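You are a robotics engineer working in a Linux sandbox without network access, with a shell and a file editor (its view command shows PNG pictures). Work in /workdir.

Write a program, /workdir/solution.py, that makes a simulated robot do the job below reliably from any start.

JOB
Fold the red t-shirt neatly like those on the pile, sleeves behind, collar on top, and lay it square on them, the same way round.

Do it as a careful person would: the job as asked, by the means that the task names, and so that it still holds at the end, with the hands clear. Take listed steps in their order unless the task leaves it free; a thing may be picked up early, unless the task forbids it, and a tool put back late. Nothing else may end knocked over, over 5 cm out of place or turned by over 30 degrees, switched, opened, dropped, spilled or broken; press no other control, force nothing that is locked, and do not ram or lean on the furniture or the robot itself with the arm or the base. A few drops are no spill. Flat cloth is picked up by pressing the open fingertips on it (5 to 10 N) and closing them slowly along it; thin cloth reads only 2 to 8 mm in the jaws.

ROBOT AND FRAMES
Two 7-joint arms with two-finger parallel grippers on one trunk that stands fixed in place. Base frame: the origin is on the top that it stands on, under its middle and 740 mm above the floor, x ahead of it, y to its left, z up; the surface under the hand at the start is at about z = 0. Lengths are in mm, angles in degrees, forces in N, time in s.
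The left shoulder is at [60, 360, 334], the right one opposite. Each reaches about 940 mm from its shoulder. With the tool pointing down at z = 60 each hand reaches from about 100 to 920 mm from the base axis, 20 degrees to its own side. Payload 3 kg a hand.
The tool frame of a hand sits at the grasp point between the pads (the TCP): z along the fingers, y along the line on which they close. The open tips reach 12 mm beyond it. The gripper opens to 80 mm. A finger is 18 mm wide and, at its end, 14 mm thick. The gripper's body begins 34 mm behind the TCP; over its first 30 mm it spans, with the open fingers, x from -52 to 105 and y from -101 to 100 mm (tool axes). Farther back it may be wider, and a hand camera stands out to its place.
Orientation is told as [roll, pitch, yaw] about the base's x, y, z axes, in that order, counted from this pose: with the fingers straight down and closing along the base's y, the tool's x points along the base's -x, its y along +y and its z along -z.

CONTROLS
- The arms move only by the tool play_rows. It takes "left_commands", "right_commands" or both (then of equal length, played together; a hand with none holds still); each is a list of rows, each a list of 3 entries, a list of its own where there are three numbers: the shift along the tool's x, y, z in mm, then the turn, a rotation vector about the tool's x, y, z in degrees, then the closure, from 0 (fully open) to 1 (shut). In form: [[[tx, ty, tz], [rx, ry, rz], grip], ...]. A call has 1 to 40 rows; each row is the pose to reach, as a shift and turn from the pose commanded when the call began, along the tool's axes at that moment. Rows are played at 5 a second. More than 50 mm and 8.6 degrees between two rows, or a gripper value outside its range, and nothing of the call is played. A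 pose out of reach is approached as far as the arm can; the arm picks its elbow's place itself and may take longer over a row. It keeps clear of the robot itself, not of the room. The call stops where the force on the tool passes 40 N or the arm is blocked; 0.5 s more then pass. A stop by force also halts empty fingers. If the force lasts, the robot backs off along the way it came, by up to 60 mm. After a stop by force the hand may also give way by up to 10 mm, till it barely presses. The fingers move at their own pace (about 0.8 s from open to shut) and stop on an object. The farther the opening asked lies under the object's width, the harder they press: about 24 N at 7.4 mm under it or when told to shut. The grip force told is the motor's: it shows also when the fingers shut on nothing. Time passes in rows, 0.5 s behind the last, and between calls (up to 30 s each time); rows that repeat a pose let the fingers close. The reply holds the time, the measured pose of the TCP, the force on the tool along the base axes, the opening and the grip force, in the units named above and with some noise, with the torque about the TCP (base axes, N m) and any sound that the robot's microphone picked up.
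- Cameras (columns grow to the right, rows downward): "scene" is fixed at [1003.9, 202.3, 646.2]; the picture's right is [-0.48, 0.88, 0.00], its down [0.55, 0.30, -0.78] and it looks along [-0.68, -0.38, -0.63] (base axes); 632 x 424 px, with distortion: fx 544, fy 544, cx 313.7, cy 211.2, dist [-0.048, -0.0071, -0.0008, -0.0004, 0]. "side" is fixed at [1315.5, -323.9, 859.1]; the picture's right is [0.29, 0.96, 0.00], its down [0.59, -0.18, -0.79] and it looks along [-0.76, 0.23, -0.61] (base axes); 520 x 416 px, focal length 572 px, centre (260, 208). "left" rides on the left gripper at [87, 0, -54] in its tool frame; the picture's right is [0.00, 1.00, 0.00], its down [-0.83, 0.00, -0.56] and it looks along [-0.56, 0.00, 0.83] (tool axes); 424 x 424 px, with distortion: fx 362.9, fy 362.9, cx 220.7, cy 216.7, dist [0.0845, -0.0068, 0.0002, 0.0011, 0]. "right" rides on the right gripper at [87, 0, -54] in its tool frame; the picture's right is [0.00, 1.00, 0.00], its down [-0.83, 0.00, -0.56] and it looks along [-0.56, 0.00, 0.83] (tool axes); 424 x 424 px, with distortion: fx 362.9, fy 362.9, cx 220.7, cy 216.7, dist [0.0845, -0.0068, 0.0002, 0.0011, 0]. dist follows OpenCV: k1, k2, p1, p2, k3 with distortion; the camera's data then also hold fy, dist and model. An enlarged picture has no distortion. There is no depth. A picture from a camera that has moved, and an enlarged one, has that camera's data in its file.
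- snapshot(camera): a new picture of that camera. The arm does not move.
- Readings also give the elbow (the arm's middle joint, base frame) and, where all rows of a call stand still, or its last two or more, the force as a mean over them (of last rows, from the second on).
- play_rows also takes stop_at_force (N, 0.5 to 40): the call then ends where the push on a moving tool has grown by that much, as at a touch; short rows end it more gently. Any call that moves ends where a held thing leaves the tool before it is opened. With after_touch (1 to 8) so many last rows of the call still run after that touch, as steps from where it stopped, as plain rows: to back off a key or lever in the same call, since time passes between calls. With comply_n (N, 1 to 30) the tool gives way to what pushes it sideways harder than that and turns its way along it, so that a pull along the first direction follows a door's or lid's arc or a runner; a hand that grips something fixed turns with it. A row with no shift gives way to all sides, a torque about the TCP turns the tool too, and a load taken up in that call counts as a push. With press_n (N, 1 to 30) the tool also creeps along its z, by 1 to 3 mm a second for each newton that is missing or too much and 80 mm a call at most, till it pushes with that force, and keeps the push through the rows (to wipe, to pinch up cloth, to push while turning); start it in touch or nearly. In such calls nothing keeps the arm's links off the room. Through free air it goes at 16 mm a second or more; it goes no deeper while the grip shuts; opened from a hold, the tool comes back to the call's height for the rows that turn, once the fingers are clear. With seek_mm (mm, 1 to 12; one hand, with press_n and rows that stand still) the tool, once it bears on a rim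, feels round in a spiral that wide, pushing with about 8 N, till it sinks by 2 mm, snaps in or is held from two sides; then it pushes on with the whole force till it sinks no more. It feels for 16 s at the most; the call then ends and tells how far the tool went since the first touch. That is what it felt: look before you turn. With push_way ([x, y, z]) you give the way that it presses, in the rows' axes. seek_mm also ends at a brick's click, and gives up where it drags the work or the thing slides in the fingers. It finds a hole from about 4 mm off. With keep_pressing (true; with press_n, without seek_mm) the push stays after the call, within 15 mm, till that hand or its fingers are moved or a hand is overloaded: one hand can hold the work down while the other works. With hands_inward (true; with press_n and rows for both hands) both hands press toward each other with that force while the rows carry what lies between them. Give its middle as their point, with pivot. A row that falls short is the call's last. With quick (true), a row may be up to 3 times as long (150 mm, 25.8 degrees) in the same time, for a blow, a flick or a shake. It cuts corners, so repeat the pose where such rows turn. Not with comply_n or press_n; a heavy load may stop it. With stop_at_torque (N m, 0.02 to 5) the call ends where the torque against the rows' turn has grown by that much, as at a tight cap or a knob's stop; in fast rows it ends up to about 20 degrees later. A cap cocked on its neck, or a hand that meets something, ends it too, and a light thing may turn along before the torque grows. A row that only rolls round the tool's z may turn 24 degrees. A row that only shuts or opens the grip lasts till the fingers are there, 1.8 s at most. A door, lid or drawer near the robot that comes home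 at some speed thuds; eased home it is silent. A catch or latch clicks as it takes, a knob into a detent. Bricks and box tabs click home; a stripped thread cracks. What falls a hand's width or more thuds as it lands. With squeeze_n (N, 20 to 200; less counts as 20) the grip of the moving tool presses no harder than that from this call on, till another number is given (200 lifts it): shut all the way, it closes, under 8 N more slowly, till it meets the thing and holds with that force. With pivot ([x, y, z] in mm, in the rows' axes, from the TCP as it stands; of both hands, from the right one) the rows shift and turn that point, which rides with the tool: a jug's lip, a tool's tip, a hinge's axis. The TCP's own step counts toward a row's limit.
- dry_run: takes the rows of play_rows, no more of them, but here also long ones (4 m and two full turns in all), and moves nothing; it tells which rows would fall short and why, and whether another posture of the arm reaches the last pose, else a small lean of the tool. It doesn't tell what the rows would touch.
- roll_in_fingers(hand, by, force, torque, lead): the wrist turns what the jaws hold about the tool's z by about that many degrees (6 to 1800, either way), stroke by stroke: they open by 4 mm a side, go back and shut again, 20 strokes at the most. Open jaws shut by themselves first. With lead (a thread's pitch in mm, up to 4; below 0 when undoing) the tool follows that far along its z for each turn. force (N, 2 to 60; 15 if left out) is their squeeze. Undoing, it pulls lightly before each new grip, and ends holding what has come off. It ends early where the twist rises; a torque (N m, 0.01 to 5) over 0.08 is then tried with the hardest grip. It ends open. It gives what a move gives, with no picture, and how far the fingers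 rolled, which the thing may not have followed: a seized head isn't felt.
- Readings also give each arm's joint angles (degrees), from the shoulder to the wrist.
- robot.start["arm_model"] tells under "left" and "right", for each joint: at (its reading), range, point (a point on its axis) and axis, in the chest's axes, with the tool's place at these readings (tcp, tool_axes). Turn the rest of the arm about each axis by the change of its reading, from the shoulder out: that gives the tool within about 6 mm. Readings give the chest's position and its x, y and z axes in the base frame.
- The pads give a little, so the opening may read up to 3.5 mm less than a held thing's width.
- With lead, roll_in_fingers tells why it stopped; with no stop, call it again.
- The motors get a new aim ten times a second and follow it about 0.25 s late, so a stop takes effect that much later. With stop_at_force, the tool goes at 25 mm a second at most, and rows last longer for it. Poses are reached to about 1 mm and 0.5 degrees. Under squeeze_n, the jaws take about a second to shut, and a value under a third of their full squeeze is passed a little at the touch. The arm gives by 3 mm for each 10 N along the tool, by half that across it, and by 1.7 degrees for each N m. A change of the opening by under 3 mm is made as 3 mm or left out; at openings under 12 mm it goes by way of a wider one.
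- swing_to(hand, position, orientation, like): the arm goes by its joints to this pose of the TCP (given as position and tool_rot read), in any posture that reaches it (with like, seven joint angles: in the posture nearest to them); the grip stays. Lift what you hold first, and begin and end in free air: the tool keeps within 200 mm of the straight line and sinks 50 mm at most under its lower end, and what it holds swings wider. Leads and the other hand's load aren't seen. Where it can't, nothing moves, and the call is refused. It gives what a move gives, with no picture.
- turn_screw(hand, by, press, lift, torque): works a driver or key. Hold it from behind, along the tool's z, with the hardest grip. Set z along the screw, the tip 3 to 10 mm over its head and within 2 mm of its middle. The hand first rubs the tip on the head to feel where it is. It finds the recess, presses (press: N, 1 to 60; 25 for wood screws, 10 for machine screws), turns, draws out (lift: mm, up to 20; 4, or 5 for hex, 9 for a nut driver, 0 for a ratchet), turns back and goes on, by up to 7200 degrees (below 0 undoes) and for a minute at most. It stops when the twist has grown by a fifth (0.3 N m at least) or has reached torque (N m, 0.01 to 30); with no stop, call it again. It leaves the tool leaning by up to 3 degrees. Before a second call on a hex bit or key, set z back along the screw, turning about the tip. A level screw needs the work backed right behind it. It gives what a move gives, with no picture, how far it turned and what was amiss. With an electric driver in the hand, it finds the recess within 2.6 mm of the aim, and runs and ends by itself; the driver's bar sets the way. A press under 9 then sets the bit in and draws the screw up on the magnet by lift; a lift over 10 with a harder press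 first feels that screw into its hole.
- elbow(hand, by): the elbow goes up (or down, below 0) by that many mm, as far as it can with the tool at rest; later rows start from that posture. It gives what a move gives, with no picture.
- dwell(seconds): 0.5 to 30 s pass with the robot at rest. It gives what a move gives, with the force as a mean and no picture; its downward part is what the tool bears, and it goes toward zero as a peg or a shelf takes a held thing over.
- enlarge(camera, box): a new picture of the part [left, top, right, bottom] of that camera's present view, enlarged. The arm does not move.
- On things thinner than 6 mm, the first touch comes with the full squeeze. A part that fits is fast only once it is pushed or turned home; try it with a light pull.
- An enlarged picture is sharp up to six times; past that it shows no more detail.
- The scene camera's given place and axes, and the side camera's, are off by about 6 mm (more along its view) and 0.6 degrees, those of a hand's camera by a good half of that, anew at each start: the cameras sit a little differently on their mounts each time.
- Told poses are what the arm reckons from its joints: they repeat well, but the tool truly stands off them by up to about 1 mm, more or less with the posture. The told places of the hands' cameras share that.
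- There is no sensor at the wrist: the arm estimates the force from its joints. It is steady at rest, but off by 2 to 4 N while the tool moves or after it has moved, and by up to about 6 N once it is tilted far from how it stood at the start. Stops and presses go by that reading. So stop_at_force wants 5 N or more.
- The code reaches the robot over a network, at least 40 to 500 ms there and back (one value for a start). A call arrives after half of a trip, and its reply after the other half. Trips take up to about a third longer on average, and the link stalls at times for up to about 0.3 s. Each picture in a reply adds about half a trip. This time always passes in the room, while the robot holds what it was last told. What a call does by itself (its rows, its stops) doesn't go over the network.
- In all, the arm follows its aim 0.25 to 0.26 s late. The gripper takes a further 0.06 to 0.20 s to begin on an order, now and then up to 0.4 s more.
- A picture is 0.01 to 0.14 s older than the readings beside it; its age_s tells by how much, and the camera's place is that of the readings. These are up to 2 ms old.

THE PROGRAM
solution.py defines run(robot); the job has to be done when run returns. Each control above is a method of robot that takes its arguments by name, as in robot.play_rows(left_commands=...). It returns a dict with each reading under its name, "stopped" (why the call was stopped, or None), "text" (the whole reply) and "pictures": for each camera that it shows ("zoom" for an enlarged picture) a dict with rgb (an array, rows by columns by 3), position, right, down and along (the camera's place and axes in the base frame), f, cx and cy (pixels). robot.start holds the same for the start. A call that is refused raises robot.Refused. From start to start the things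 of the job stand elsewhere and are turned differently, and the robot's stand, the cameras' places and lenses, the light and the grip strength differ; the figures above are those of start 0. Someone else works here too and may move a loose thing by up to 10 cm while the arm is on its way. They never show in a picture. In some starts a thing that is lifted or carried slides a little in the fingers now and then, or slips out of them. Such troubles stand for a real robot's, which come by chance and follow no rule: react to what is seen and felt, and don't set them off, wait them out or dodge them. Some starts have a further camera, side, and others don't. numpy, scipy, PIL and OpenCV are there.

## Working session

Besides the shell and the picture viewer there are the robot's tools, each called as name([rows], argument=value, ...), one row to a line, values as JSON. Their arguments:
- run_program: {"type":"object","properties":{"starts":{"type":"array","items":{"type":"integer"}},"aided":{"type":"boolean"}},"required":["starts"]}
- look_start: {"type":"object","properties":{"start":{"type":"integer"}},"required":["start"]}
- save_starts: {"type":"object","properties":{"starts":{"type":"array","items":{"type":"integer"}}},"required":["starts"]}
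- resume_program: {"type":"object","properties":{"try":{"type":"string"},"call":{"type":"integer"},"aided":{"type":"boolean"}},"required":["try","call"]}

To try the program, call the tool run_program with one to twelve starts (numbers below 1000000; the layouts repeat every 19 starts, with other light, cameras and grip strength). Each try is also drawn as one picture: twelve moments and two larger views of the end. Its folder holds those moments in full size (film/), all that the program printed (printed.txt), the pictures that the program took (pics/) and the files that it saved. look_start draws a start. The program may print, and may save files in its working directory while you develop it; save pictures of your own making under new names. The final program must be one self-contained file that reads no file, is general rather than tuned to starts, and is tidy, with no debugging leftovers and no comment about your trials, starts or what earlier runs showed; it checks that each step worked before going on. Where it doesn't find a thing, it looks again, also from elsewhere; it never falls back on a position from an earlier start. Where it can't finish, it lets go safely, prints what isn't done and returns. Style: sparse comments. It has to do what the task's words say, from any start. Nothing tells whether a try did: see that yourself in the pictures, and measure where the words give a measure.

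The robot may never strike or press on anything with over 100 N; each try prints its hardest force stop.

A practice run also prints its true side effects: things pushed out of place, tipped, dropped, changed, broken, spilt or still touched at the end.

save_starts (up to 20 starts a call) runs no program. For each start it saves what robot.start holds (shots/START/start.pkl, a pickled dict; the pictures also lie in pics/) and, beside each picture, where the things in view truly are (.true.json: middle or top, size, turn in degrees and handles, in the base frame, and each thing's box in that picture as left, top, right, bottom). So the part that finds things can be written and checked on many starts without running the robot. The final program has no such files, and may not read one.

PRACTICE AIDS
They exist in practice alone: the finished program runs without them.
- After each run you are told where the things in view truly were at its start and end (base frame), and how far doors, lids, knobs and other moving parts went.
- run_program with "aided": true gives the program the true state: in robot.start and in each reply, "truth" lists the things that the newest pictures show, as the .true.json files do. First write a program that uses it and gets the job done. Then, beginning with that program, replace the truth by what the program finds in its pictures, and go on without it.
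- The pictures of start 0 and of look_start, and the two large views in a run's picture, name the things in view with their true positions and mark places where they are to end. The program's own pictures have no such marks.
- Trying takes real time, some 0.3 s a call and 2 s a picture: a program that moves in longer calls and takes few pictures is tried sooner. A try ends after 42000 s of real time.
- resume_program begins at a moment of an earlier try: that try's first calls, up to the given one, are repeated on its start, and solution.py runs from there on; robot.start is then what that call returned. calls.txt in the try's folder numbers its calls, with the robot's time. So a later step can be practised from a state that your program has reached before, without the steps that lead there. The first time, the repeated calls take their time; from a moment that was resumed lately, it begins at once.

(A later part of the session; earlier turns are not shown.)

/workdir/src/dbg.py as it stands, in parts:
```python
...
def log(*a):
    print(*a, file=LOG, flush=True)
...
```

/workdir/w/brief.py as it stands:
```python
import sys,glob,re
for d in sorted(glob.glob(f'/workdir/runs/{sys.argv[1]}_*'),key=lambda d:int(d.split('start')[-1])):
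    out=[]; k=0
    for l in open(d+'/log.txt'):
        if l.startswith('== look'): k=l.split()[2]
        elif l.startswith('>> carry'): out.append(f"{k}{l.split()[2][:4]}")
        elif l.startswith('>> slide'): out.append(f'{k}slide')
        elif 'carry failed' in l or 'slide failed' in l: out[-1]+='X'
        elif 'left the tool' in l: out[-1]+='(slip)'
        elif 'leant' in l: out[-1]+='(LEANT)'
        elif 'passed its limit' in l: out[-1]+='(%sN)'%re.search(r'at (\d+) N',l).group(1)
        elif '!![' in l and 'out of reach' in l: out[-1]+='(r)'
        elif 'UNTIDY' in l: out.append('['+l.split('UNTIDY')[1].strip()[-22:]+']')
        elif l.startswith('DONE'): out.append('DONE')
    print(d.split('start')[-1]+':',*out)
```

run_program(starts=[30,31,33,34,35,38,41,42,44,48,56,59], aided=true)

```text
start 30: the program ran to its end; ended at 615 s after 218 calls; force stops 1, the hardest at 49 N; side effects: none; picture: runs/017_start30/film.png
truly, at the start (base frame, mm): small red t-shirt middle [576.0, -29.0, 22.0], its own corners (two of the hem, then the upper outer ends) [[529.0, -58.0, 3.0], [579.0, -23.0, 2.0], [616.0, -86.0, 1.0], [518.0, 80.0, 2.0]], the middle of its top edge [617.0, 12.0, 2.0], 22% lying open; folded blue t-shirt middle [618.0, -397.0, 31.0], turned 1.0 degrees; folded green t-shirt middle [615.0, -399.0, 10.0], turned -1.0 degrees; yellow lead middle [395.0, -338.0, 11.0]; red lead middle [395.0, -422.0, 11.0]; cable board middle [365.0, -380.0, 4.0], turned -90.0 degrees; green lead middle [395.0, 378.0, 11.0]; yellow plug middle [274.0, -317.0, 15.0], turned -90.0 degrees; lead board middle [365.0, 420.0, 4.0], turned -90.0 degrees; blue lead middle [395.0, 462.0, 11.0]; yellow plug middle [274.0, -359.0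, 15.0], turned -90.0 degrees; green plug middle [274.0, 357.0, 15.0], turned -90.0 degrees; green plug middle [274.0, 399.0, 15.0], turned -90.0 degrees; red plug middle [274.0, -401.0, 15.0], turned -90.0 degrees; blue plug middle [272.0, 441.0, 15.0], turned -90.0 degrees; red plug middle [274.0, -443.0, 15.0], turned -90.0 degrees
truly, at the end (base frame, mm): small red t-shirt middle [516.0, 124.0, 18.0], its own corners (two of the hem, then the upper outer ends) [[513.0, 189.0, 12.0], [581.0, 134.0, 11.0], [521.0, 108.0, 11.0], [469.0, 195.0, 1.0]], the middle of its top edge [555.0, 231.0, 2.0], 30% lying open; blue lead middle [395.0, 462.0, 11.0]; red lead middle [395.0, -422.0, 11.0]; lead board middle [365.0, 420.0, 4.0], turned -90.0 degrees; green lead middle [395.0, 378.0, 11.0]; cable board middle [365.0, -380.0, 4.0], turned -90.0 degrees; blue plug middle [272.0, 483.0, 15.0], turned -90.0 degrees; blue plug middle [272.0, 441.0, 15.0], turned -90.0 degrees; red plug middle [274.0, -443.0, 15.0], turned -90.0 degrees; yellow lead middle [395.0, -338.0, 11.0]; green plug middle [274.0, 399.0, 15.0], turned -90.0 degrees; red plug middle [274.0, -401.0, 15.0], turned -90.0 degrees; folded blue t-shirt middle [618.0, -397.0, 31.0], turned 1.0 degrees; folded green t-shirt middle [615.0, -399.0, 10.0], turned -1.0 degrees; green plug middle [274.0, 357.0, 15.0], turned -90.0 degrees; yellow plug middle [274.0, -359.0, 15.0], turned -90.0 degrees
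Not done: the red shirt does not lie neatly folded on the pile (budget).

start 31: the program ran to its end; ended at 405 s after 173 calls; force stops 0; side effects: none; picture: runs/017_start31/film.png
truly, at the start (base frame, mm): small red t-shirt middle [567.0, -66.0, 22.0], its own corners (two of the hem, then the upper outer ends) [[514.0, -82.0, 3.0], [572.0, -61.0, 2.0], [591.0, -132.0, 1.0], [540.0, 54.0, 2.0]], the middle of its top edge [618.0, -38.0, 2.0], 22% lying open; yellow lead middle [345.0, -388.0, 11.0]; folded blue t-shirt middle [572.0, -468.0, 31.0], turned 1.0 degrees; green lead middle [345.0, 328.0, 11.0]; folded green t-shirt middle [569.0, -470.0, 10.0], turned -2.0 degrees; blue lead middle [345.0, 412.0, 11.0]; cable board middle [315.0, -430.0, 4.0], turned -90.0 degrees; lead board middle [315.0, 370.0, 4.0], turned -90.0 degrees; red lead middle [345.0, -472.0, 11.0]
truly, at the end (base frame, mm): small red t-shirt middle [565.0, -472.0, 54.0], its own corners (two of the hem, then the upper outer ends) [[542.0, -398.0, 54.0], [624.0, -377.0, 52.0], [594.0, -479.0, 47.0], [502.0, -462.0, 58.0]], the middle of its top edge [562.0, -358.0, 43.0], 27% lying open; red lead middle [345.0, -472.0, 11.0]; folded blue t-shirt middle [572.0, -468.0, 31.0], turned 1.0 degrees; blue lead middle [345.0, 412.0, 11.0]; folded green t-shirt middle [569.0, -470.0, 10.0], turned -2.0 degrees; yellow lead middle [345.0, -388.0, 11.0]; cable board middle [315.0, -430.0, 4.0], turned -90.0 degrees; lead board middle [315.0, 370.0, 4.0], turned -90.0 degrees; green lead middle [345.0, 328.0, 11.0]; red plug middle [224.0, -493.0, 15.0], turned -90.0 degrees; red plug middle [224.0, -451.0, 15.0], turned -90.0 degrees; blue plug middle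 [222.0, 433.0, 15.0], turned -90.0 degrees; yellow plug middle [224.0, -409.0, 15.0], turned -90.0 degrees; blue plug middle [222.0, 391.0, 15.0], turned -90.0 degrees; yellow plug middle [224.0, -367.0, 15.0], turned -90.0 degrees; green plug middle [224.0, 349.0, 15.0], turned -90.0 degrees

start 33: the program ran to its end; ended at 497 s after 195 calls; force stops 2, the hardest at 55 N; side effects: none; picture: runs/017_start33/film.png
truly, at the start (base frame, mm): small red t-shirt middle [590.0, -123.0, 22.0], its own corners (two of the hem, then the upper outer ends) [[553.0, -164.0, 3.0], [591.0, -116.0, 2.0], [644.0, -166.0, 1.0], [504.0, -35.0, 2.0]], the middle of its top edge [618.0, -72.0, 2.0], 22% lying open; folded blue t-shirt middle [618.0, -505.0, 31.0], turned -1.0 degrees; folded green t-shirt middle [616.0, -507.0, 10.0], turned -4.0 degrees; yellow lead middle [395.0, -438.0, 11.0]; green lead middle [395.0, 278.0, 11.0]; red lead middle [395.0, -522.0, 11.0]; cable board middle [365.0, -480.0, 4.0], turned -90.0 degrees; blue lead middle [395.0, 362.0, 11.0]; lead board middle [365.0, 320.0, 4.0], turned -90.0 degrees; yellow plug middle [274.0, -417.0, 15.0], turned -90.0 degrees
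truly, at the end (base frame, mm): small red t-shirt middle [423.0, 32.0, 13.0], its own corners (two of the hem, then the upper outer ends) [[658.0, -41.0, 16.0], [452.0, 86.0, 2.0], [305.0, 140.0, 1.0], [410.0, -2.0, 1.0]], the middle of its top edge [266.0, 35.0, 2.0], 43% lying open; red lead middle [395.0, -522.0, 11.0]; yellow lead middle [395.0, -438.0, 11.0]; cable board middle [365.0, -480.0, 4.0], turned -90.0 degrees; blue lead middle [395.0, 362.0, 11.0]; red plug middle [274.0, -501.0, 15.0], turned -90.0 degrees; yellow plug middle [274.0, -459.0, 15.0], turned -90.0 degrees; red plug middle [274.0, -543.0, 15.0], turned -90.0 degrees; folded blue t-shirt middle [618.0, -505.0, 31.0], turned -1.0 degrees; yellow plug middle [274.0, -417.0, 15.0], turned -90.0 degrees; folded green t-shirt middle [616.0, -507.0, 10.0], turned -4.0 degrees; blue plug middle [272.0, 383.0, 15.0], turned -90.0 degrees; lead board middle [365.0, 320.0, 4.0], turned -90.0 degrees; blue plug middle [272.0, 341.0, 15.0], turned -90.0 degrees; green lead middle [395.0, 278.0, 11.0]; green plug middle [274.0, 299.0, 15.0], turned -90.0 degrees
Not done: the red shirt does not lie neatly folded on the pile (budget).

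start 34: the program ran to its end; ended at 389 s after 182 calls; force stops 1, the hardest at 45 N; side effects: none; picture: runs/017_start34/film.png
truly, at the start (base frame, mm): small red t-shirt middle [610.0, -70.0, 22.0], its own corners (two of the hem, then the upper outer ends) [[560.0, -95.0, 3.0], [614.0, -64.0, 2.0], [644.0, -131.0, 1.0], [564.0, 44.0, 2.0]], the middle of its top edge [655.0, -34.0, 2.0], 22% lying open; folded blue t-shirt middle [621.0, -496.0, 31.0], turned 2.0 degrees; folded green t-shirt middle [617.0, -497.0, 10.0], turned -1.0 degrees; yellow lead middle [395.0, -438.0, 11.0]; green lead middle [395.0, 278.0, 11.0]; red lead middle [395.0, -522.0, 11.0]; cable board middle [365.0, -480.0, 4.0], turned -90.0 degrees
truly, at the end (base frame, mm): small red t-shirt middle [626.0, -500.0, 55.0], its own corners (two of the hem, then the upper outer ends) [[616.0, -405.0, 52.0], [651.0, -406.0, 52.0], [685.0, -519.0, 55.0], [536.0, -498.0, 46.0]], the middle of its top edge [629.0, -395.0, 48.0], 25% lying open; red lead middle [395.0, -522.0, 11.0]; yellow lead middle [395.0, -438.0, 11.0]; cable board middle [365.0, -480.0, 4.0], turned -90.0 degrees; blue lead middle [395.0, 362.0, 11.0]; red plug middle [274.0, -501.0, 15.0], turned -90.0 degrees; yellow plug middle [274.0, -459.0, 15.0], turned -90.0 degrees; folded blue t-shirt middle [621.0, -496.0, 31.0], turned 2.0 degrees; yellow plug middle [274.0, -417.0, 15.0], turned -90.0 degrees; folded green t-shirt middle [617.0, -497.0, 10.0], turned -1.0 degrees; blue plug middle [272.0, 383.0, 15.0], turned -90.0 degrees; lead board middle [365.0, 320.0, 4.0], turned -90.0 degrees; blue plug middle [272.0, 341.0, 15.0], turned -90.0 degrees; green lead middle [395.0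, 278.0, 11.0]; green plug middle [274.0, 299.0, 15.0], turned -90.0 degrees; green plug middle [274.0, 257.0, 15.0], turned -90.0 degrees

start 35: the program ran to its end; ended at 433 s after 169 calls; force stops 0; side effects: none; picture: runs/017_start35/film.png
truly, at the start (base frame, mm): small red t-shirt middle [612.0, 82.0, 22.0], its own corners (two of the hem, then the upper outer ends) [[566.0, 52.0, 3.0], [615.0, 88.0, 2.0], [654.0, 26.0, 1.0], [552.0, 189.0, 2.0]], the middle of its top edge [652.0, 123.0, 2.0], 22% lying open; yellow lead middle [395.0, -288.0, 11.0]; folded blue t-shirt middle [618.0, -347.0, 31.0], turned 1.0 degrees; folded green t-shirt middle [615.0, -349.0, 10.0], turned -1.0 degrees; cable board middle [365.0, -330.0, 4.0], turned -90.0 degrees; yellow plug middle [274.0, -267.0, 15.0], turned -90.0 degrees; red lead middle [395.0, -372.0, 11.0]; yellow plug middle [274.0, -309.0, 15.0], turned -90.0 degrees; green lead middle [395.0, 428.0, 11.0]; red plug middle [274.0, -351.0, 15.0], turned -90.0 degrees; red plug middle [274.0, -393.0, 15.0], turned -90.0 degrees; lead board middle [365.0, 470.0, 4.0], turned -90.0 degrees; green plug middle [274.0, 407.0, 15.0], turned -90.0 degrees
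truly, at the end (base frame, mm): small red t-shirt middle [617.0, -362.0, 54.0], its own corners (two of the hem, then the upper outer ends) [[578.0, -261.0, 49.0], [685.0, -279.0, 50.0], [665.0, -367.0, 50.0], [524.0, -373.0, 53.0]], the middle of its top edge [621.0, -254.0, 45.0], 28% lying open; blue lead middle [395.0, 512.0, 11.0]; green lead middle [395.0, 428.0, 11.0]; lead board middle [365.0, 470.0, 4.0], turned -90.0 degrees; red lead middle [395.0, -372.0, 11.0]; blue plug middle [272.0, 491.0, 15.0], turned -90.0 degrees; blue plug middle [272.0, 533.0, 15.0], turned -90.0 degrees; green plug middle [274.0, 449.0, 15.0], turned -90.0 degrees; green plug middle [274.0, 407.0, 15.0], turned -90.0 degrees; red plug middle [274.0, -393.0, 15.0], turned -90.0 degrees; cable board middle [365.0, -330.0, 4.0], turned -90.0 degrees; red plug middle [274.0, -351.0, 15.0], turned -90.0 degrees; yellow lead middle [395.0, -288.0, 11.0]; folded blue t-shirt middle [618.0, -347.0, 31.0], turned 1.0 degrees; folded green t-shirt middle [615.0, -349.0, 10.0], turned -1.0 degrees; yellow plug middle [274.0, -309.0, 15.0], turned -90.0 degrees

start 38: the program ran to its end; ended at 630 s after 263 calls; force stops 1, the hardest at 51 N; side effects: none; picture: runs/017_start38/film.png
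truly, at the start (base frame, mm): small red t-shirt middle [596.0, -58.0, 22.0], its own corners (two of the hem, then the upper outer ends) [[541.0, -66.0, 3.0], [601.0, -54.0, 2.0], [610.0, -127.0, 1.0], [586.0, 64.0, 2.0]], the middle of its top edge [650.0, -38.0, 2.0], 22% lying open; folded blue t-shirt middle [618.0, -447.0, 31.0], turned 1.0 degrees; folded green t-shirt middle [615.0, -449.0, 10.0], turned -1.0 degrees; yellow lead middle [395.0, -388.0, 11.0]; cable board middle [365.0, -430.0, 4.0], turned -90.0 degrees; yellow plug middle [274.0, -367.0, 15.0], turned -90.0 degrees; green lead middle [395.0, 328.0, 11.0]
truly, at the end (base frame, mm): small red t-shirt middle [614.0, -446.0, 54.0], its own corners (two of the hem, then the upper outer ends) [[589.0, -364.0, 51.0], [652.0, -348.0, 51.0], [692.0, -436.0, 57.0], [557.0, -435.0, 50.0]], the middle of its top edge [627.0, -342.0, 47.0], 26% lying open; red lead middle [395.0, -472.0, 11.0]; blue lead middle [395.0, 412.0, 11.0]; cable board middle [365.0, -430.0, 4.0], turned -90.0 degrees; yellow lead middle [395.0, -388.0, 11.0]; lead board middle [365.0, 370.0, 4.0], turned -90.0 degrees; blue plug middle [272.0, 433.0, 15.0], turned -90.0 degrees; folded blue t-shirt middle [618.0, -447.0, 31.0], turned 1.0 degrees; green lead middle [395.0, 328.0, 11.0]; blue plug middle [272.0, 391.0, 15.0], turned -90.0 degrees; folded green t-shirt middle [615.0, -449.0, 10.0], turned -1.0 degrees; yellow plug middle [274.0, -367.0, 15.0], turned -90.0 degrees; green plug middle [274.0, 349.0, 15.0], turned -90.0 degrees; green plug middle [274.0, 307.0, 15.0], turned -90.0 degrees

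start 41: the program ran to its end; ended at 641 s after 240 calls; force stops 3, the hardest at 64 N; side effects: none; picture: runs/017_start41/film.png
truly, at the start (base frame, mm): small red t-shirt middle [569.0, -19.0, 22.0], its own corners (two of the hem, then the upper outer ends) [[519.0, -44.0, 3.0], [573.0, -13.0, 2.0], [604.0, -80.0, 1.0], [521.0, 94.0, 2.0]], the middle of its top edge [614.0, 17.0, 2.0], 22% lying open; folded blue t-shirt middle [568.0, -447.0, 31.0], turned 1.0 degrees; folded green t-shirt middle [565.0, -449.0, 10.0], turned -1.0 degrees; yellow lead middle [345.0, -388.0, 11.0]; green lead middle [345.0, 328.0, 11.0]; red lead middle [345.0, -472.0, 11.0]; cable board middle [315.0, -430.0, 4.0], turned -90.0 degrees; blue lead middle [345.0, 412.0, 11.0]; yellow plug middle [224.0, -367.0, 15.0], turned -90.0 degrees; lead board middle [315.0, 370.0, 4.0], turned -90.0 degrees; yellow plug middle [224.0, -409.0, 15.0], turned -90.0 degrees; red plug middle [224.0, -451.0, 15.0], turned -90.0 degrees
truly, at the end (base frame, mm): small red t-shirt middle [572.0, -452.0, 55.0], its own corners (two of the hem, then the upper outer ends) [[552.0, -382.0, 55.0], [592.0, -391.0, 52.0], [623.0, -456.0, 52.0], [520.0, -399.0, 50.0]], the middle of its top edge [579.0, -341.0, 43.0], 29% lying open; red lead middle [345.0, -472.0, 11.0]; folded blue t-shirt middle [568.0, -447.0, 31.0], turned 1.0 degrees; blue lead middle [345.0, 412.0, 11.0]; yellow lead middle [345.0, -388.0, 11.0]; folded green t-shirt middle [565.0, -449.0, 10.0], turned -1.0 degrees; cable board middle [315.0, -430.0, 4.0], turned -90.0 degrees; lead board middle [315.0, 370.0, 4.0], turned -90.0 degrees; green lead middle [345.0, 328.0, 11.0]; red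 plug middle [224.0, -493.0, 15.0], turned -90.0 degrees; red plug middle [224.0, -451.0, 15.0], turned -90.0 degrees; blue plug middle [222.0, 433.0, 15.0], turned -90.0 degrees; yellow plug middle [224.0, -409.0, 15.0], turned -90.0 degrees; blue plug middle [222.0, 391.0, 15.0], turned -90.0 degrees; yellow plug middle [224.0, -367.0, 15.0], turned -90.0 degrees; green plug middle [224.0, 349.0, 15.0], turned -90.0 degrees

start 42: the program ran to its end; ended at 525 s after 212 calls; force stops 0; side effects: none; picture: runs/017_start42/film.png
truly, at the start (base frame, mm): small red t-shirt middle [557.0, -6.0, 22.0], its own corners (two of the hem, then the upper outer ends) [[502.0, -11.0, 3.0], [563.0, -2.0, 2.0], [567.0, -76.0, 1.0], [555.0, 117.0, 2.0]], the middle of its top edge [612.0, 11.0, 2.0], 22% lying open; yellow lead middle [395.0, -338.0, 11.0]; green lead middle [395.0, 378.0, 11.0]; folded blue t-shirt middle [618.0, -397.0, 31.0], turned 1.0 degrees; folded green t-shirt middle [615.0, -399.0, 10.0], turned -1.0 degrees; cable board middle [365.0, -380.0, 4.0], turned -90.0 degrees; yellow plug middle [274.0, -317.0, 15.0], turned -90.0 degrees; red lead middle [395.0, -422.0, 11.0]; lead board middle [365.0, 420.0, 4.0], turned -90.0 degrees; blue lead middle [395.0, 462.0, 11.0]
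truly, at the end (base frame, mm): small red t-shirt middle [479.0, -63.0, 8.0], its own corners (two of the hem, then the upper outer ends) [[223.0, -98.0, 13.0], [359.0, -141.0, 13.0], [640.0, 9.0, 13.0], [466.0, 153.0, 11.0]], the middle of its top edge [656.0, -21.0, 2.0], 63% lying open; blue lead middle [395.0, 462.0, 11.0]; red lead middle [395.0, -422.0, 11.0]; lead board middle [365.0, 420.0, 4.0], turned -90.0 degrees; green lead middle [395.0, 378.0, 11.0]; cable board middle [365.0, -380.0, 4.0], turned -90.0 degrees; blue plug middle [272.0, 483.0, 15.0], turned -90.0 degrees; red plug middle [274.0, -443.0, 15.0], turned -90.0 degrees; blue plug middle [272.0, 441.0, 15.0], turned -90.0 degrees; yellow lead middle [395.0, -338.0, 11.0]; red plug middle [274.0, -401.0, 15.0], turned -90.0 degrees; green plug middle [274.0, 399.0, 15.0], turned -90.0 degrees; folded blue t-shirt middle [618.0, -397.0, 31.0], turned 1.0 degrees; yellow plug middle [274.0, -359.0, 15.0], turned -90.0 degrees; green plug middle [274.0, 357.0, 15.0], turned -90.0 degrees; folded green t-shirt middle [615.0, -399.0, 10.0], turned -1.0 degrees
Not done: the red shirt does not lie neatly folded on the pile (budget).

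start 44: the program ran to its end; ended at 516 s after 166 calls; force stops 0; side effects: none; picture: runs/017_start44/film.png
truly, at the start (base frame, mm): small red t-shirt middle [547.0, -208.0, 22.0], its own corners (two of the hem, then the upper outer ends) [[501.0, -239.0, 3.0], [550.0, -201.0, 2.0], [590.0, -264.0, 1.0], [485.0, -102.0, 2.0]], the middle of its top edge [587.0, -166.0, 2.0], 22% lying open; folded blue t-shirt middle [568.0, -547.0, 31.0], turned 1.0 degrees; folded green t-shirt middle [565.0, -549.0, 10.0], turned -1.0 degrees; yellow lead middle [345.0, -488.0, 11.0]; red lead middle [345.0, -572.0, 11.0]; cable board middle [315.0, -530.0, 4.0], turned -90.0 degrees; green lead middle [345.0, 228.0, 11.0]; yellow plug middle [224.0, -467.0, 15.0], turned -90.0 degrees; yellow plug middle [224.0, -509.0, 15.0], turned -90.0 degrees; lead board middle [315.0, 270.0, 4.0], turned -90.0 degrees; blue lead middle [345.0, 312.0, 11.0]; red plug middle [224.0, -593.0, 15.0], turned -90.0 degrees; green plug middle [224.0, 207.0, 15.0], turned -90.0 degrees; green plug middle [224.0, 249.0, 15.0], turned -90.0 degrees
truly, at the end (base frame, mm): small red t-shirt middle [444.0, -88.0, 6.0], its own corners (two of the hem, then the upper outer ends) [[667.0, 62.0, 2.0], [656.0, -174.0, 2.0], [377.0, -271.0, 1.0], [352.0, 88.0, 1.0]], the middle of its top edge [343.0, -100.0, 6.0], 78% lying open; yellow lead middle [345.0, -488.0, 11.0]; folded blue t-shirt middle [568.0, -547.0, 31.0], turned 1.0 degrees; red lead middle [345.0, -572.0, 11.0]; cable board middle [315.0, -530.0, 4.0], turned -90.0 degrees; folded green t-shirt middle [565.0, -549.0, 10.0], turned -1.0 degrees; yellow plug middle [224.0, -509.0, 15.0], turned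 -90.0 degrees; yellow plug middle [224.0, -467.0, 15.0], turned -90.0 degrees; red plug middle [224.0, -551.0, 15.0], turned -90.0 degrees; red plug middle [224.0, -593.0, 15.0], turned -90.0 degrees; blue lead middle [352.0, 270.0, 11.0]; blue plug middle [229.0, 298.0, 15.0], turned -94.0 degrees; lead board middle [324.0, 229.0, 4.0], turned -90.0 degrees; blue plug middle [229.0, 256.0, 15.0], turned -94.0 degrees; green lead middle [349.0, 189.0, 11.0]; green plug middle [222.0, 214.0, 15.0], turned -92.0 degrees
Not done: the red shirt does not lie neatly folded on the pile (budget).

start 48: the program ran to its end; ended at 518 s after 177 calls; force stops 1, the hardest at 45 N; side effects: none; picture: runs/017_start48/film.png
truly, at the start (base frame, mm): small red t-shirt middle [337.0, 8.0, 22.0], its own corners (two of the hem, then the upper outer ends) [[335.0, -47.0, 3.0], [333.0, 15.0, 2.0], [407.0, 10.0, 1.0], [214.0, 20.0, 2.0]], the middle of its top edge [325.0, 65.0, 2.0], 22% lying open; folded blue t-shirt middle [659.0, -278.0, 31.0], turned 47.0 degrees; folded green t-shirt middle [658.0, -282.0, 10.0], turned 44.0 degrees; yellow lead middle [448.0, -384.0, 11.0]; red lead middle [507.0, -443.0, 11.0]; cable board middle [456.0, -435.0, 4.0], turned -45.0 degrees
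truly, at the end (base frame, mm): small red t-shirt middle [395.0, 0.0, 15.0], its own corners (two of the hem, then the upper outer ends) [[574.0, -125.0, 21.0], [422.0, -70.0, 1.0], [269.0, 17.0, 1.0], [273.0, -24.0, 27.0]], the middle of its top edge [277.0, 38.0, 7.0], 38% lying open; red plug middle [407.0, -514.0, 15.0], turned -45.0 degrees; red plug middle [436.0, -544.0, 15.0], turned -45.0 degrees; yellow plug middle [377.0, -484.0, 15.0], turned -45.0 degrees; yellow plug middle [347.0, -455.0, 15.0], turned -45.0 degrees; cable board middle [456.0, -435.0, 4.0], turned -45.0 degrees; red lead middle [507.0, -443.0, 11.0]; yellow lead middle [448.0, -384.0, 11.0]; folded blue t-shirt middle [659.0, -278.0, 31.0], turned 47.0 degrees; folded green t-shirt middle [658.0, -282.0, 10.0], turned 44.0 degrees
Not done: the red shirt does not lie neatly folded on the pile (budget).

start 56: the program ran to its end; ended at 555 s after 220 calls; force stops 2, the hardest at 58 N; side effects: none; picture: runs/017_start56/film.png
truly, at the start (base frame, mm): small red t-shirt middle [356.0, -17.0, 22.0], its own corners (two of the hem, then the upper outer ends) [[357.0, -73.0, 3.0], [352.0, -11.0, 2.0], [426.0, -12.0, 1.0], [233.0, -11.0, 2.0]], the middle of its top edge [342.0, 39.0, 2.0], 22% lying open; folded blue t-shirt middle [647.0, -268.0, 31.0], turned 46.0 degrees; folded green t-shirt middle [646.0, -272.0, 10.0], turned 44.0 degrees; yellow lead middle [448.0, -384.0, 11.0]; red lead middle [507.0, -443.0, 11.0]; cable board middle [456.0, -435.0, 4.0], turned -45.0 degrees; yellow plug middle [347.0, -454.0, 15.0], turned -45.0 degrees
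truly, at the end (base frame, mm): small red t-shirt middle [406.0, -155.0, 15.0], its own corners (two of the hem, then the upper outer ends) [[481.0, -211.0, 20.0], [436.0, -252.0, 18.0], [324.0, -216.0, 26.0], [453.0, -117.0, 9.0]], the middle of its top edge [474.0, -225.0, 15.0], 27% lying open; red plug middle [407.0, -514.0, 15.0], turned -45.0 degrees; red plug middle [436.0, -544.0, 15.0], turned -45.0 degrees; yellow plug middle [377.0, -484.0, 15.0], turned -45.0 degrees; yellow plug middle [347.0, -455.0, 15.0], turned -45.0 degrees; cable board middle [456.0, -435.0, 4.0], turned -45.0 degrees; red lead middle [507.0, -443.0, 11.0]; yellow lead middle [448.0, -384.0, 11.0]; folded blue t-shirt middle [650.0, -278.0, 31.0], turned 44.0 degrees; folded green t-shirt middle [647.0, -272.0, 10.0], turned 43.0 degrees
Not done: the red shirt does not lie neatly folded on the pile (budget).

start 59: the program ran to its end; ended at 504 s after 186 calls; force stops 1, the hardest at 57 N; side effects: none; picture: runs/017_start59/film.png
truly, at the start (base frame, mm): small red t-shirt middle [326.0, 18.0, 22.0], its own corners (two of the hem, then the upper outer ends) [[320.0, -37.0, 3.0], [323.0, 25.0, 2.0], [396.0, 15.0, 1.0], [204.0, 39.0, 2.0]], the middle of its top edge [319.0, 76.0, 2.0], 22% lying open; folded blue t-shirt middle [647.0, -268.0, 31.0], turned 46.0 degrees; folded green t-shirt middle [646.0, -272.0, 10.0], turned 44.0 degrees; yellow lead middle [448.0, -384.0, 11.0]; red lead middle [507.0, -443.0, 11.0]; cable board middle [456.0, -435.0, 4.0], turned -45.0 degrees; yellow plug middle [347.0, -454.0, 15.0], turned -45.0 degrees; yellow plug middle [377.0, -484.0, 15.0], turned -45.0 degrees; red plug middle [407.0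, -514.0, 15.0], turned -45.0 degrees; red plug middle [436.0, -544.0, 15.0], turned -45.0 degrees
truly, at the end (base frame, mm): small red t-shirt middle [298.0, -104.0, 6.0], its own corners (two of the hem, then the upper outer ends) [[38.0, -164.0, 2.0], [137.0, 91.0, 5.0], [383.0, -80.0, 16.0], [305.0, -287.0, 11.0]], the middle of its top edge [482.0, -154.0, 2.0], 83% lying open; red plug middle [407.0, -514.0, 15.0], turned -45.0 degrees; red plug middle [436.0, -544.0, 15.0], turned -45.0 degrees; yellow plug middle [377.0, -484.0, 15.0], turned -45.0 degrees; yellow plug middle [347.0, -455.0, 15.0], turned -45.0 degrees; cable board middle [456.0, -435.0, 4.0], turned -45.0 degrees; red lead middle [507.0, -443.0, 11.0]; yellow lead middle [448.0, -384.0, 11.0]; folded blue t-shirt middle [659.0, -287.0, 31.0], turned 45.0 degrees; folded green t-shirt middle [651.0, -278.0, 10.0], turned 43.0 degrees
Not done: the red shirt does not lie neatly folded on the pile (budget).
```

```bash
cd /workdir; python3 w/brief.py 017; grep -h -E 'strip |measured' runs/017_start*/log.txt | head -0; for s in 30 31 33 34 35 38 41 42 44 48 56 59; do awk -v s=$s '/^== look/{k=$3} /^   (strip|measured)/{print s":"k,$0}' runs/017_start$s/log.txt; done | tr -s ' ' | sed 's/, /,/g'
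```

```text
30: 5hang 6hang 7ends 8shou 9hem 10fold 11fold 12halv(r)(r)(r)X 13halv(r)(r)(r)(r)X(r)(r)(r) 15slide [lded shirt is not neat] 17hang 18hang 19ends 20shou 21fold(49N) 22fold 23halv(r)(r) [lded shirt is not neat]
31: 5hang 6hang 7ends 8shou 10shou 11hem 12fold 13fold 14halvX 15halv 17slide 19stac DONE
33: 5hang 6hang 7ends(50N) 8hem 10fold 11fold 13halv [lded shirt is not neat] 15hang 16shou(55N) 17hem 19fold 20fold 22halv [lded shirt is not neat] 24hang 25hang
34: 5hang 6hang 7shou 8hem 10fold 11fold(45N) 12halv(r)(r)(r)(r)(r)(r)X(r) 13halv 15slide 17slide 19stac 21slide DONE
35: 5hang 6hang 7ends 8corn 10corn 11shou 13hem 15fold 16fold 17halv 19slide 21stac 23slide DONE
38: 5hang 6hang 8ends 9shou 10hem 11fold 12fold(51N) 13halv [lded shirt is not neat] 15hang 16hang 17ends 18shou 20hem 22fold(r)(r)(r) 23fold 24halv 26slide 28stac DONE
41: 5hang 6hang 7ends 8corn 9corn 10hang 11ends(58N) 12shou(46N) 14corn 15hem(64N) 17shou 19fold 20fold 21slide 22halv(r)(r)(r) 24slide 26stac DONE
42: 5hang 6hang 7ends 8shou 9shou 10hem 11hem 12fold 13fold 14halv 16slide 18stac 20slide 21slide [lded shirt is not neat] 23hang 24hang 25ends
44: 5hang 6hang 7ends 8hem 9shou 11hem 13fold 14fold 15halv [lded shirt is not neat] 17hang 18hang 19ends 20corn 21shou
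48: 5hang 6hang(45N) 7ends 8shou 10hem 12fold 13fold 14halv(r)X 15halv(r)(r)(r)(r)(r)(r)(r)X [lded shirt is not neat] 17hang 18hang 19hang
56: 5hang 6hang 7hang 8shou(58N) 10corn 11hem(r) 13shou(r) 15corn(51N)(r)(r)(r) 16shou 18hem 19fold 20fold 21halv(r)(r)X(r) 22halv(r)(r)(r)(r)(r)(r)(r)X(r)(r)(r) [lded shirt is not neat]
59: 5hang 6hang 7ends 8shou 9corn 10shou(57N) 12hem 13fold 14fold 15halv(r)(r)(r)(r)(r)(r)(r)X [lded shirt is not neat] 17hang 18hang 19shou
30:12 strip [440,-8] -140 [186,437] 0.891 [[-91,92],[-91,90],[-84,85],[-82,83],[-79,85]]
30:13 measured [442,-3] 39 [186,424] 0.893 bulge 6 False 0.0 [[-82,82],[-82,84],[-89,89],[-91,92]]
30:13 strip [442,-3] -141 [186,424] 0.893 [[-90,92],[-90,90],[-86,84],[-83,81],[-82,81]]
30:14 measured [554,87] 39 [189,215] 0.867 bulge 4 True 2908.0 [[-86,91],[-91,94],[-94,92],[-81,89]]
30:16 measured [612,-135] 90 [190,208] 0.866 bulge 3 False 2868.0 [[-84,90],[-90,94],[-94,92],[-84,82]]
30:23 strip [454,-23] -122 [188,429] 0.947 [[-87,93],[-93,93],[-94,92],[-88,93],[-87,90]]
30:24 measured [531,142] 63 [217,243] 0.783 bulge 11 True 1600.0 [[-90,108],[-95,107],[-101,96],[-108,40]]
31:14 strip [429,-18] -70 [182,428] 0.928 [[-75,82],[-89,86],[-90,89],[-90,87],[-89,84]]
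31:15 measured [427,-9] 110 [190,419] 0.912 bulge 3 False 0.0 [[-84,85],[-93,90],[-93,93],[-86,85]]
31:15 strip [427,-9] -70 [190,419] 0.912 [[-83,87],[-94,90],[-90,94],[-89,93],[-85,86]]
31:16 measured [378,120] 112 [190,227] 0.92 bulge 3 True 3036.0 [[-94,95],[-92,95],[-91,92],[-90,89]]
31:18 measured [565,-200] 92 [190,225] 0.906 bulge 4 True 3032.0 [[-94,92],[-90,94],[-89,90],[-89,87]]
31:20 measured [569,-463] 96 [188,224] 0.897 bulge 8 True 2552.0 [[-92,83],[-93,86],[-92,88],[-91,83]]
31:21 measured [569,-463] 95 [189,223] 0.911 bulge 7 True 2768.0 [[-94,85],[-93,88],[-94,91],[-93,86]]
33:13 strip [451,-17] -8 [204,445] 0.927 [[-97,85],[-101,102],[-101,100],[-100,93],[-98,94]]
33:14 measured [317,5] 171 [210,232] 0.889 bulge 4 True 2852.0 [[-101,104],[-105,103],[-95,99],[-94,97]]
33:22 strip [454,-19] -8 [198,439] 0.937 [[-92,91],[-96,98],[-96,98],[-95,97],[-96,96]]
33:23 measured [315,-3] 168 [207,231] 0.918 bulge 2 True 3124.0 [[-103,99],[-101,100],[-102,103],[-102,96]]
34:12 strip [390,-53] 121 [178,435] 0.91 [[-71,72],[-84,83],[-88,86],[-87,87],[-83,88]]
34:13 measured [389,-51] -60 [177,430] 0.914 bulge 3 False 0.0 [[-87,83],[-85,87],[-85,85],[-78,79]]
34:13 strip [389,-51] 120 [177,430] 0.914 [[-70,74],[-82,83],[-87,85],[-86,88],[-84,88]]
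34:14 measured [456,-164] -58 [184,217] 0.883 bulge 5 True 2476.0 [[-88,91],[-86,84],[-86,86],[-84,90]]
34:16 measured [599,-229] 91 [184,218] 0.885 bulge 7 True 1924.0 [[-85,91],[-86,86],[-85,89],[-84,91]]
34:18 measured [618,-233] 91 [186,219] 0.879 bulge 7 True 2040.0 [[-87,91],[-84,86],[-85,89],[-84,90]]
34:20 measured [625,-487] 87 [185,220] 0.873 bulge 10 True 916.0 [[-81,90],[-83,85],[-82,86],[-82,92]]
34:21 measured [625,-487] 87 [192,219] 0.881 bulge 8 True 1428.0 [[-81,94],[-86,91],[-86,92],[-87,95]]
34:22 measured [623,-489] 89 [190,216] 0.89 bulge 7 True 1144.0 [[-82,90],[-85,90],[-87,93],[-88,94]]
35:17 strip [442,-3] 15 [188,441] 0.918 [[-90,93],[-93,93],[-87,91],[-84,89],[-83,88]]
35:18 measured [315,-37] -166 [192,226] 0.919 bulge 2 True 2788.0 [[-95,95],[-96,96],[-93,93],[-88,85]]
35:20 measured [610,-79] 93 [192,221] 0.913 bulge 4 True 2680.0 [[-90,94],[-95,95],[-91,94],[-90,88]]
35:22 measured [626,-359] 87 [186,222] 0.918 bulge 2 True 2144.0 [[-85,91],[-90,90],[-92,91],[-89,90]]
35:23 measured [623,-358] 89 [192,222] 0.919 bulge 2 True 2408.0 [[-89,91],[-95,93],[-94,94],[-95,95]]
35:24 measured [621,-353] 88 [197,223] 0.907 bulge 3 True 2552.0 [[-88,95],[-96,96],[-96,96],[-96,88]]
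38:13 strip [433,-20] 115 [182,432] 0.915 [[-87,83],[-90,86],[-87,88],[-86,89],[-87,91]]
38:14 measured [498,-122] -60 [225,206] 0.815 bulge 22 True 1868.0 [[-89,95],[-86,104],[-95,108],[-111,112]]
38:24 strip [437,-62] -17 [185,436] 0.919 [[-89,85],[-91,88],[-86,91],[-87,92],[-84,92]]
38:25 measured [320,-25] 162 [187,218] 0.9 bulge 3 True 2616.0 [[-93,87],[-91,91],[-89,90],[-90,91]]
38:27 measured [614,-184] 91 [187,218] 0.901 bulge 3 True 2472.0 [[-91,85],[-90,92],[-87,91],[-89,89]]
38:29 measured [619,-442] 90 [180,221] 0.914 bulge 2 True 2124.0 [[-89,83],[-87,89],[-87,89],[-89,87]]
38:30 measured [617,-441] 90 [187,220] 0.908 bulge 2 True 2612.0 [[-90,84],[-89,91],[-91,91],[-91,91]]
41:21 strip [338,-4] -1 [196,436] 0.896 [[-72,86],[-88,90],[-97,95],[-94,96],[-92,94]]
41:22 measured [383,20] -1 [199,427] 0.883 bulge 5 True 0.0 [[-74,88],[-93,92],[-97,93],[-90,97]]
41:22 strip [383,20] -1 [199,427] 0.883 [[-72,89],[-90,90],[-99,91],[-93,95],[-88,98]]
41:23 measured [230,21] -179 [201,238] 0.901 bulge 5 True 2984.0 [[-100,98],[-95,97],[-92,94],[-96,92]]
41:25 measured [560,-169] 92 [200,238] 0.907 bulge 6 True 3172.0 [[-100,98],[-94,99],[-94,96],[-96,93]]
41:27 measured [575,-446] 89 [191,235] 0.896 bulge 5 True 2724.0 [[-92,90],[-92,90],[-93,89],[-91,95]]
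41:28 measured [575,-444] 90 [196,231] 0.911 bulge 4 True 2988.0 [[-94,94],[-97,93],[-97,91],[-95,97]]
42:14 strip [442,-7] -138 [194,437] 0.911 [[-92,84],[-96,89],[-95,89],[-93,94],[-91,96]]
42:15 measured [535,79] 41 [190,222] 0.918 bulge 2 True 2024.0 [[-94,92],[-93,93],[-89,94],[-93,93]]
42:17 measured [610,-132] 90 [191,218] 0.916 bulge 2 True 1852.0 [[-92,90],[-92,92],[-89,95],[-93,93]]
42:19 measured [631,-400] 84 [186,217] 0.886 bulge 3 True 716.0 [[-90,86],[-90,89],[-92,92],[-92,86]]
42:20 measured [627,-400] 84 [195,216] 0.88 bulge 5 True 1000.0 [[-88,91],[-91,94],[-92,96],[-96,97]]
42:21 measured [625,-399] 87 [202,216] 0.875 bulge 5 True 1024.0 [[-92,89],[-91,97],[-96,100],[-99,97]]
42:22 measured [621,-396] 88 [210,214] 0.89 bulge 5 True 1652.0 [[-91,90],[-94,100],[-100,102],[-104,101]]
44:15 strip [406,-22] -41 [189,436] 0.923 [[-83,87],[-94,89],[-92,92],[-93,92],[-91,92]]
44:16 measured [313,51] 141 [205,206] 0.871 bulge 18 False 1320.0 [[-85,102],[-85,99],[-103,100],[-83,99]]
48:14 strip [334,-83] 129 [181,427] 0.935 [[-81,88],[-86,90],[-89,87],[-85,88],[-82,86]]
48:15 measured [333,-84] -51 [181,429] 0.931 bulge 4 False 0.0 [[-86,81],[-87,88],[-89,90],[-90,78]]
48:15 strip [333,-84] 129 [181,429] 0.931 [[-80,88],[-87,90],[-89,87],[-85,88],[-83,88]]
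48:16 measured [399,-164] -51 [188,215] 0.891 bulge 4 False 1140.0 [[-89,89],[-92,89],[-93,93],[-91,78]]
56:21 strip [336,-64] 128 [184,435] 0.916 [[-77,84],[-88,91],[-91,87],[-88,84],[-87,83]]
56:22 measured [339,-68] -53 [189,428] 0.908 bulge 5 False 0.0 [[-85,83],[-86,91],[-94,94],[-89,87]]
56:22 strip [339,-68] 127 [189,428] 0.908 [[-84,88],[-93,94],[-94,89],[-88,86],[-88,86]]
56:23 measured [414,-164] -49 [210,222] 0.843 bulge 9 True 2220.0 [[-99,91],[-96,99],[-99,94],[-104,96]]
59:15 strip [335,-73] 129 [181,434] 0.907 [[-76,80],[-81,88],[-89,89],[-83,87],[-83,87]]
59:16 measured [400,-159] -53 [199,217] 0.872 bulge 8 False 692.0 [[-91,94],[-97,93],[-90,96],[-88,96]]
```

```bash
cd /workdir; cat > w/half.py <<'E'
import glob,json,re,sys
run=sys.argv[1]
for a in sys.argv[2:]:
    s,k=a.split(':'); d=f'/workdir/runs/{run}_start{s}'
    full={j['n']:j for j in map(json.loads,open(d+'/full.jsonl'))}
    on=False; cnt=0
    for l in open(d+'/log.txt'):
        if l.startswith('== look'): on=l.split()[2]==k; continue
        if not on: continue
        if l.startswith('>>'): print(a,l.strip())
        m=re.match(r' #(\d+) (\w+) (\w+)',l)
        if m and m.group(2) not in('press',) and m.group(3)!='elbow' and cnt<5:
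            j=full[int(m.group(1))]; cnt+=1
            ex=re.findall(r'(left|right) hand out[^(]*\((row \d+: [^)]*)\)',l)
            f=lambda v:','.join(str(round(x)) for x in v)
            print('  ',m.group(2),m.group(3),*[f"{h[0]}[{f(j[h+'_position'])}|{f(j[h+'_tool_rot'][::-1])}] q[{f(j[h+'_joint angles'])}]" for h in('left','right')],*[h[0]+' '+t.replace('the arm would ','').replace(' degrees','').replace('short by ','') for h,t in ex])
E
python3 w/half.py 017 30:12 30:23 34:12 48:14 59:15 41:22 31:14
```

```text
30:12 >> carry halve 12 {'r': [[338, -178, 14, 135, -14], [637, 64, 33, 130, -8]], 'l': [[251, -73, 14, -47, -8], [546, 173, 33, -50, -8]]}
   travel n18 l[351,-60,242|-15,7,0] q[49,3,5,128,5,55,36] r[396,-256,148|102,-10,0] q[24,-12,-9,165,17,28,-102] l row 12: meet the other arm; 27.0 mm and 5.0
   travel n10 l[250,-73,100|-47,-8,0] q[62,12,3,147,-13,13,30] r[338,-178,100|135,-14,0] q[39,-3,-7,164,33,25,-134]
   pinch n6 l[251,-74,22|-47,-8,0] q[67,26,-3,144,-19,3,36] r[337,-178,23|135,-14,0] q[40,16,-2,157,61,17,-158]
   pinch n6 l[267,-62,21|-48,-8,0] q[64,26,-3,144,-20,2,34] r[352,-164,23|135,-14,0] q[41,17,-3,155,58,17,-154]
   carry n18 l[268,-61,28|-48,-8,0] q[64,25,-3,145,-20,2,33] r[353,-164,30|134,-13,0] q[78,21,-38,153,70,28,-160] l row 2: meet the other arm; 21.0 mm and 1.0 r row 2: meet the other arm; 11.0 mm and 2.0
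30:23 >> carry halve 17 {'r': [[415, -220, 14, 150, -11], [623, 113, 33, 148, -8]], 'l': [[297, -138, 14, -32, -14], [493, 186, 33, -32, -8]]}
   travel n19 l[368,-100,206|-8,-1,0] q[47,10,10,126,-4,43,52] r[437,-280,136|122,-9,0] q[79,-9,-72,157,-2,30,-113] l row 14: meet the other arm; 21.0 mm and 4.0
   travel n8 l[297,-138,100|-32,-14,0] q[62,21,1,133,-30,15,59] r[415,-219,100|150,-11,0] q[88,10,-64,153,34,34,-157]
   pinch n6 l[297,-138,23|-32,-14,0] q[67,33,-6,129,-36,7,66] r[415,-220,23|150,-11,0] q[71,28,-42,147,61,32,-177]
   pinch n6 l[309,-123,21|-32,-14,0] q[67,33,-7,131,-36,6,66] r[424,-203,21|150,-11,0] q[70,29,-41,145,60,33,-174]
   carry n19 l[348,-54,128|-32,-8,0] q[43,12,11,141,-16,20,37] r[474,-124,137|148,-11,0] q[12,10,15,138,11,39,-130] l row 6: meet the other arm; 12.0 mm and 0.0
34:12 >> carry halve 14 {'r': [[236, 78, 14, 24, -14], [431, -259, 33, 31, -8]], 'l': [[356, 143, 14, -148, -12], [551, -182, 33, -149, -8]]}
   travel n19 l[358,142,99|-149,-12,0] q[52,2,-16,158,26,27,-138] r[235,77,100|24,-14,0] q[59,13,6,146,-44,16,83]
   pinch n6 l[357,144,23|-148,-12,0] q[50,19,-10,152,50,19,-157] r[236,78,23|24,-14,0] q[67,26,-5,139,-62,8,100]
   pinch n6 l[365,126,20|-148,-12,0] q[63,22,-21,149,56,23,-159] r[247,62,21|24,-14,0] q[69,26,-9,141,-64,5,101]
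   carry n20 l[386,93,101|-149,-12,0] q[103,19,-62,146,49,39,-150] r[260,38,87|36,-8,3] q[33,14,24,151,-33,10,52] r row 5: meet the other arm; 23.0 mm and 3.0
   carry n30 l[386,92,101|-149,-12,0] q[104,21,-63,146,50,40,-150] r[261,34,93|35,-8,2] q[33,12,25,152,-32,11,53] r row 2: meet the other arm; 15.0 mm and 2.0
48:14 >> carry halve 6 {'r': [[163, 21, 14, 33, -5], [414, -286, 33, 39, 1]], 'l': [[272, 103, 14, -146, -14], [520, -191, 33, -141, -8]]}
   travel n19 l[272,103,100|-146,-14,0] q[96,-4,-47,165,30,22,-125] r[162,22,101|33,-5,0] q[-63,-5,140,159,-1,14,44]
   pinch n6 l[272,102,33|-146,-14,0] q[131,-62,-114,156,-86,45,-51] r[163,21,40|33,-5,0] q[-80,-18,163,156,24,4,26] r row 4: meet the robot's body; 7.0 mm and 0.0
   let_go n10 l[272,103,109|-146,-14,0] q[120,-59,-96,160,-70,51,-57] r[163,21,116|33,-5,0] q[-54,-1,129,160,-9,16,50]
   travel n38 l[269,-126,384|-150,34,0] q[82,0,-4,112,-33,81,-63] r[429,-500,259|25,0,0] q[-132,51,114,148,-50,68,-8]
59:15 >> carry halve 9 {'r': [[170, 23, 14, 27, -5], [408, -270, 33, 39, -8]], 'l': [[270, 117, 14, -150, -14], [524, -187, 33, -141, -8]]}
   travel n19 l[269,118,99|-150,-14,0] q[61,-4,-13,166,32,24,-132] r[169,22,99|27,-5,0] q[56,4,16,158,-19,15,63]
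   pinch n6 l[270,117,23|-150,-14,0] q[143,-43,-123,157,-75,26,-60] r[171,22,23|27,-5,0] q[68,21,-1,152,-43,4,83]
   pinch n6 l[281,101,21|-150,-14,0] q[145,-46,-123,154,-73,28,-61] r[184,8,22|27,-5,0] q[67,20,-3,154,-44,3,81]
   carry n20 l[466,-116,140|-141,-8,0] q[164,-91,-89,104,-84,86,-53] r[356,-207,133|41,-6,8] q[58,-15,-37,170,0,19,-20] l row 14: joint 1 at its end (1 is at the shoulder
   carry n12 l[466,-116,140|-141,-8,0] q[164,-89,-90,104,-82,84,-54] r[357,-208,133|41,-6,8] q[59,-14,-38,170,1,19,-20] l row 1: joint 1 at its end (1 is at the shoulder
41:22 >> carry halve 13 {'l': [[570, 85, 14, -91, -8], [175, 97, 33, -91, 6]], 'r': [[554, -65, 14, 89, -8], [183, -59, 33, 89, -3]]}
   travel n15 l[570,84,100|-91,-8,0] q[30,25,-2,123,17,30,-78] r[554,-67,100|89,-8,0] q[19,25,11,125,4,27,-64]
   pinch n6 l[570,85,23|-91,-8,0] q[28,36,1,120,19,22,-80] r[554,-66,24|89,-8,0] q[20,36,10,122,2,19,-64]
   pinch n6 l[550,84,21|-91,-8,0] q[28,34,2,124,19,19,-80] r[534,-65,20|89,-8,0] q[20,34,11,126,3,17,-63]
   carry n19 l[175,97,35|-92,5,-12] q[46,10,19,166,21,15,-46] r[183,-59,33|89,-3,9] q[36,15,32,165,27,4,-50]
   let_go n10 l[139,98,111|-92,6,-12] q[48,-13,26,171,29,34,-44] r[148,-59,109|89,-3,9] q[35,-10,44,169,44,24,-52]
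31:14 >> carry halve 12 {'l': [[559, -167, 14, -157, -14], [425, 197, 33, -160, -14]], 'r': [[427, -213, 14, 23, -2], [289, 147, 33, 23, -8]]}
   travel n20 l[559,-167,100|-157,-14,0] q[36,52,11,74,5,60,-117] r[428,-213,100|23,-2,0] q[-92,-10,119,157,27,18,-20]
   pinch n6 l[559,-166,23|-157,-14,0] q[34,60,13,72,2,55,-116] r[427,-213,23|23,-2,0] q[-112,-27,147,149,66,15,-50]
   pinch n6 l[550,-149,21|-157,-14,0] q[32,57,15,78,0,52,-116] r[421,-194,21|23,-2,0] q[-105,-29,143,148,70,18,-50]
   carry n19 l[550,-149,23|-157,-14,0] q[32,57,15,79,0,51,-116] r[421,-194,22|23,-2,0] q[-104,-29,143,148,71,18,-50]
   let_go n10 l[538,-115,98|-157,-14,0] q[26,44,19,92,-1,52,-116] r[408,-161,98|23,-2,0] q[-77,-15,115,155,40,21,-22]
```

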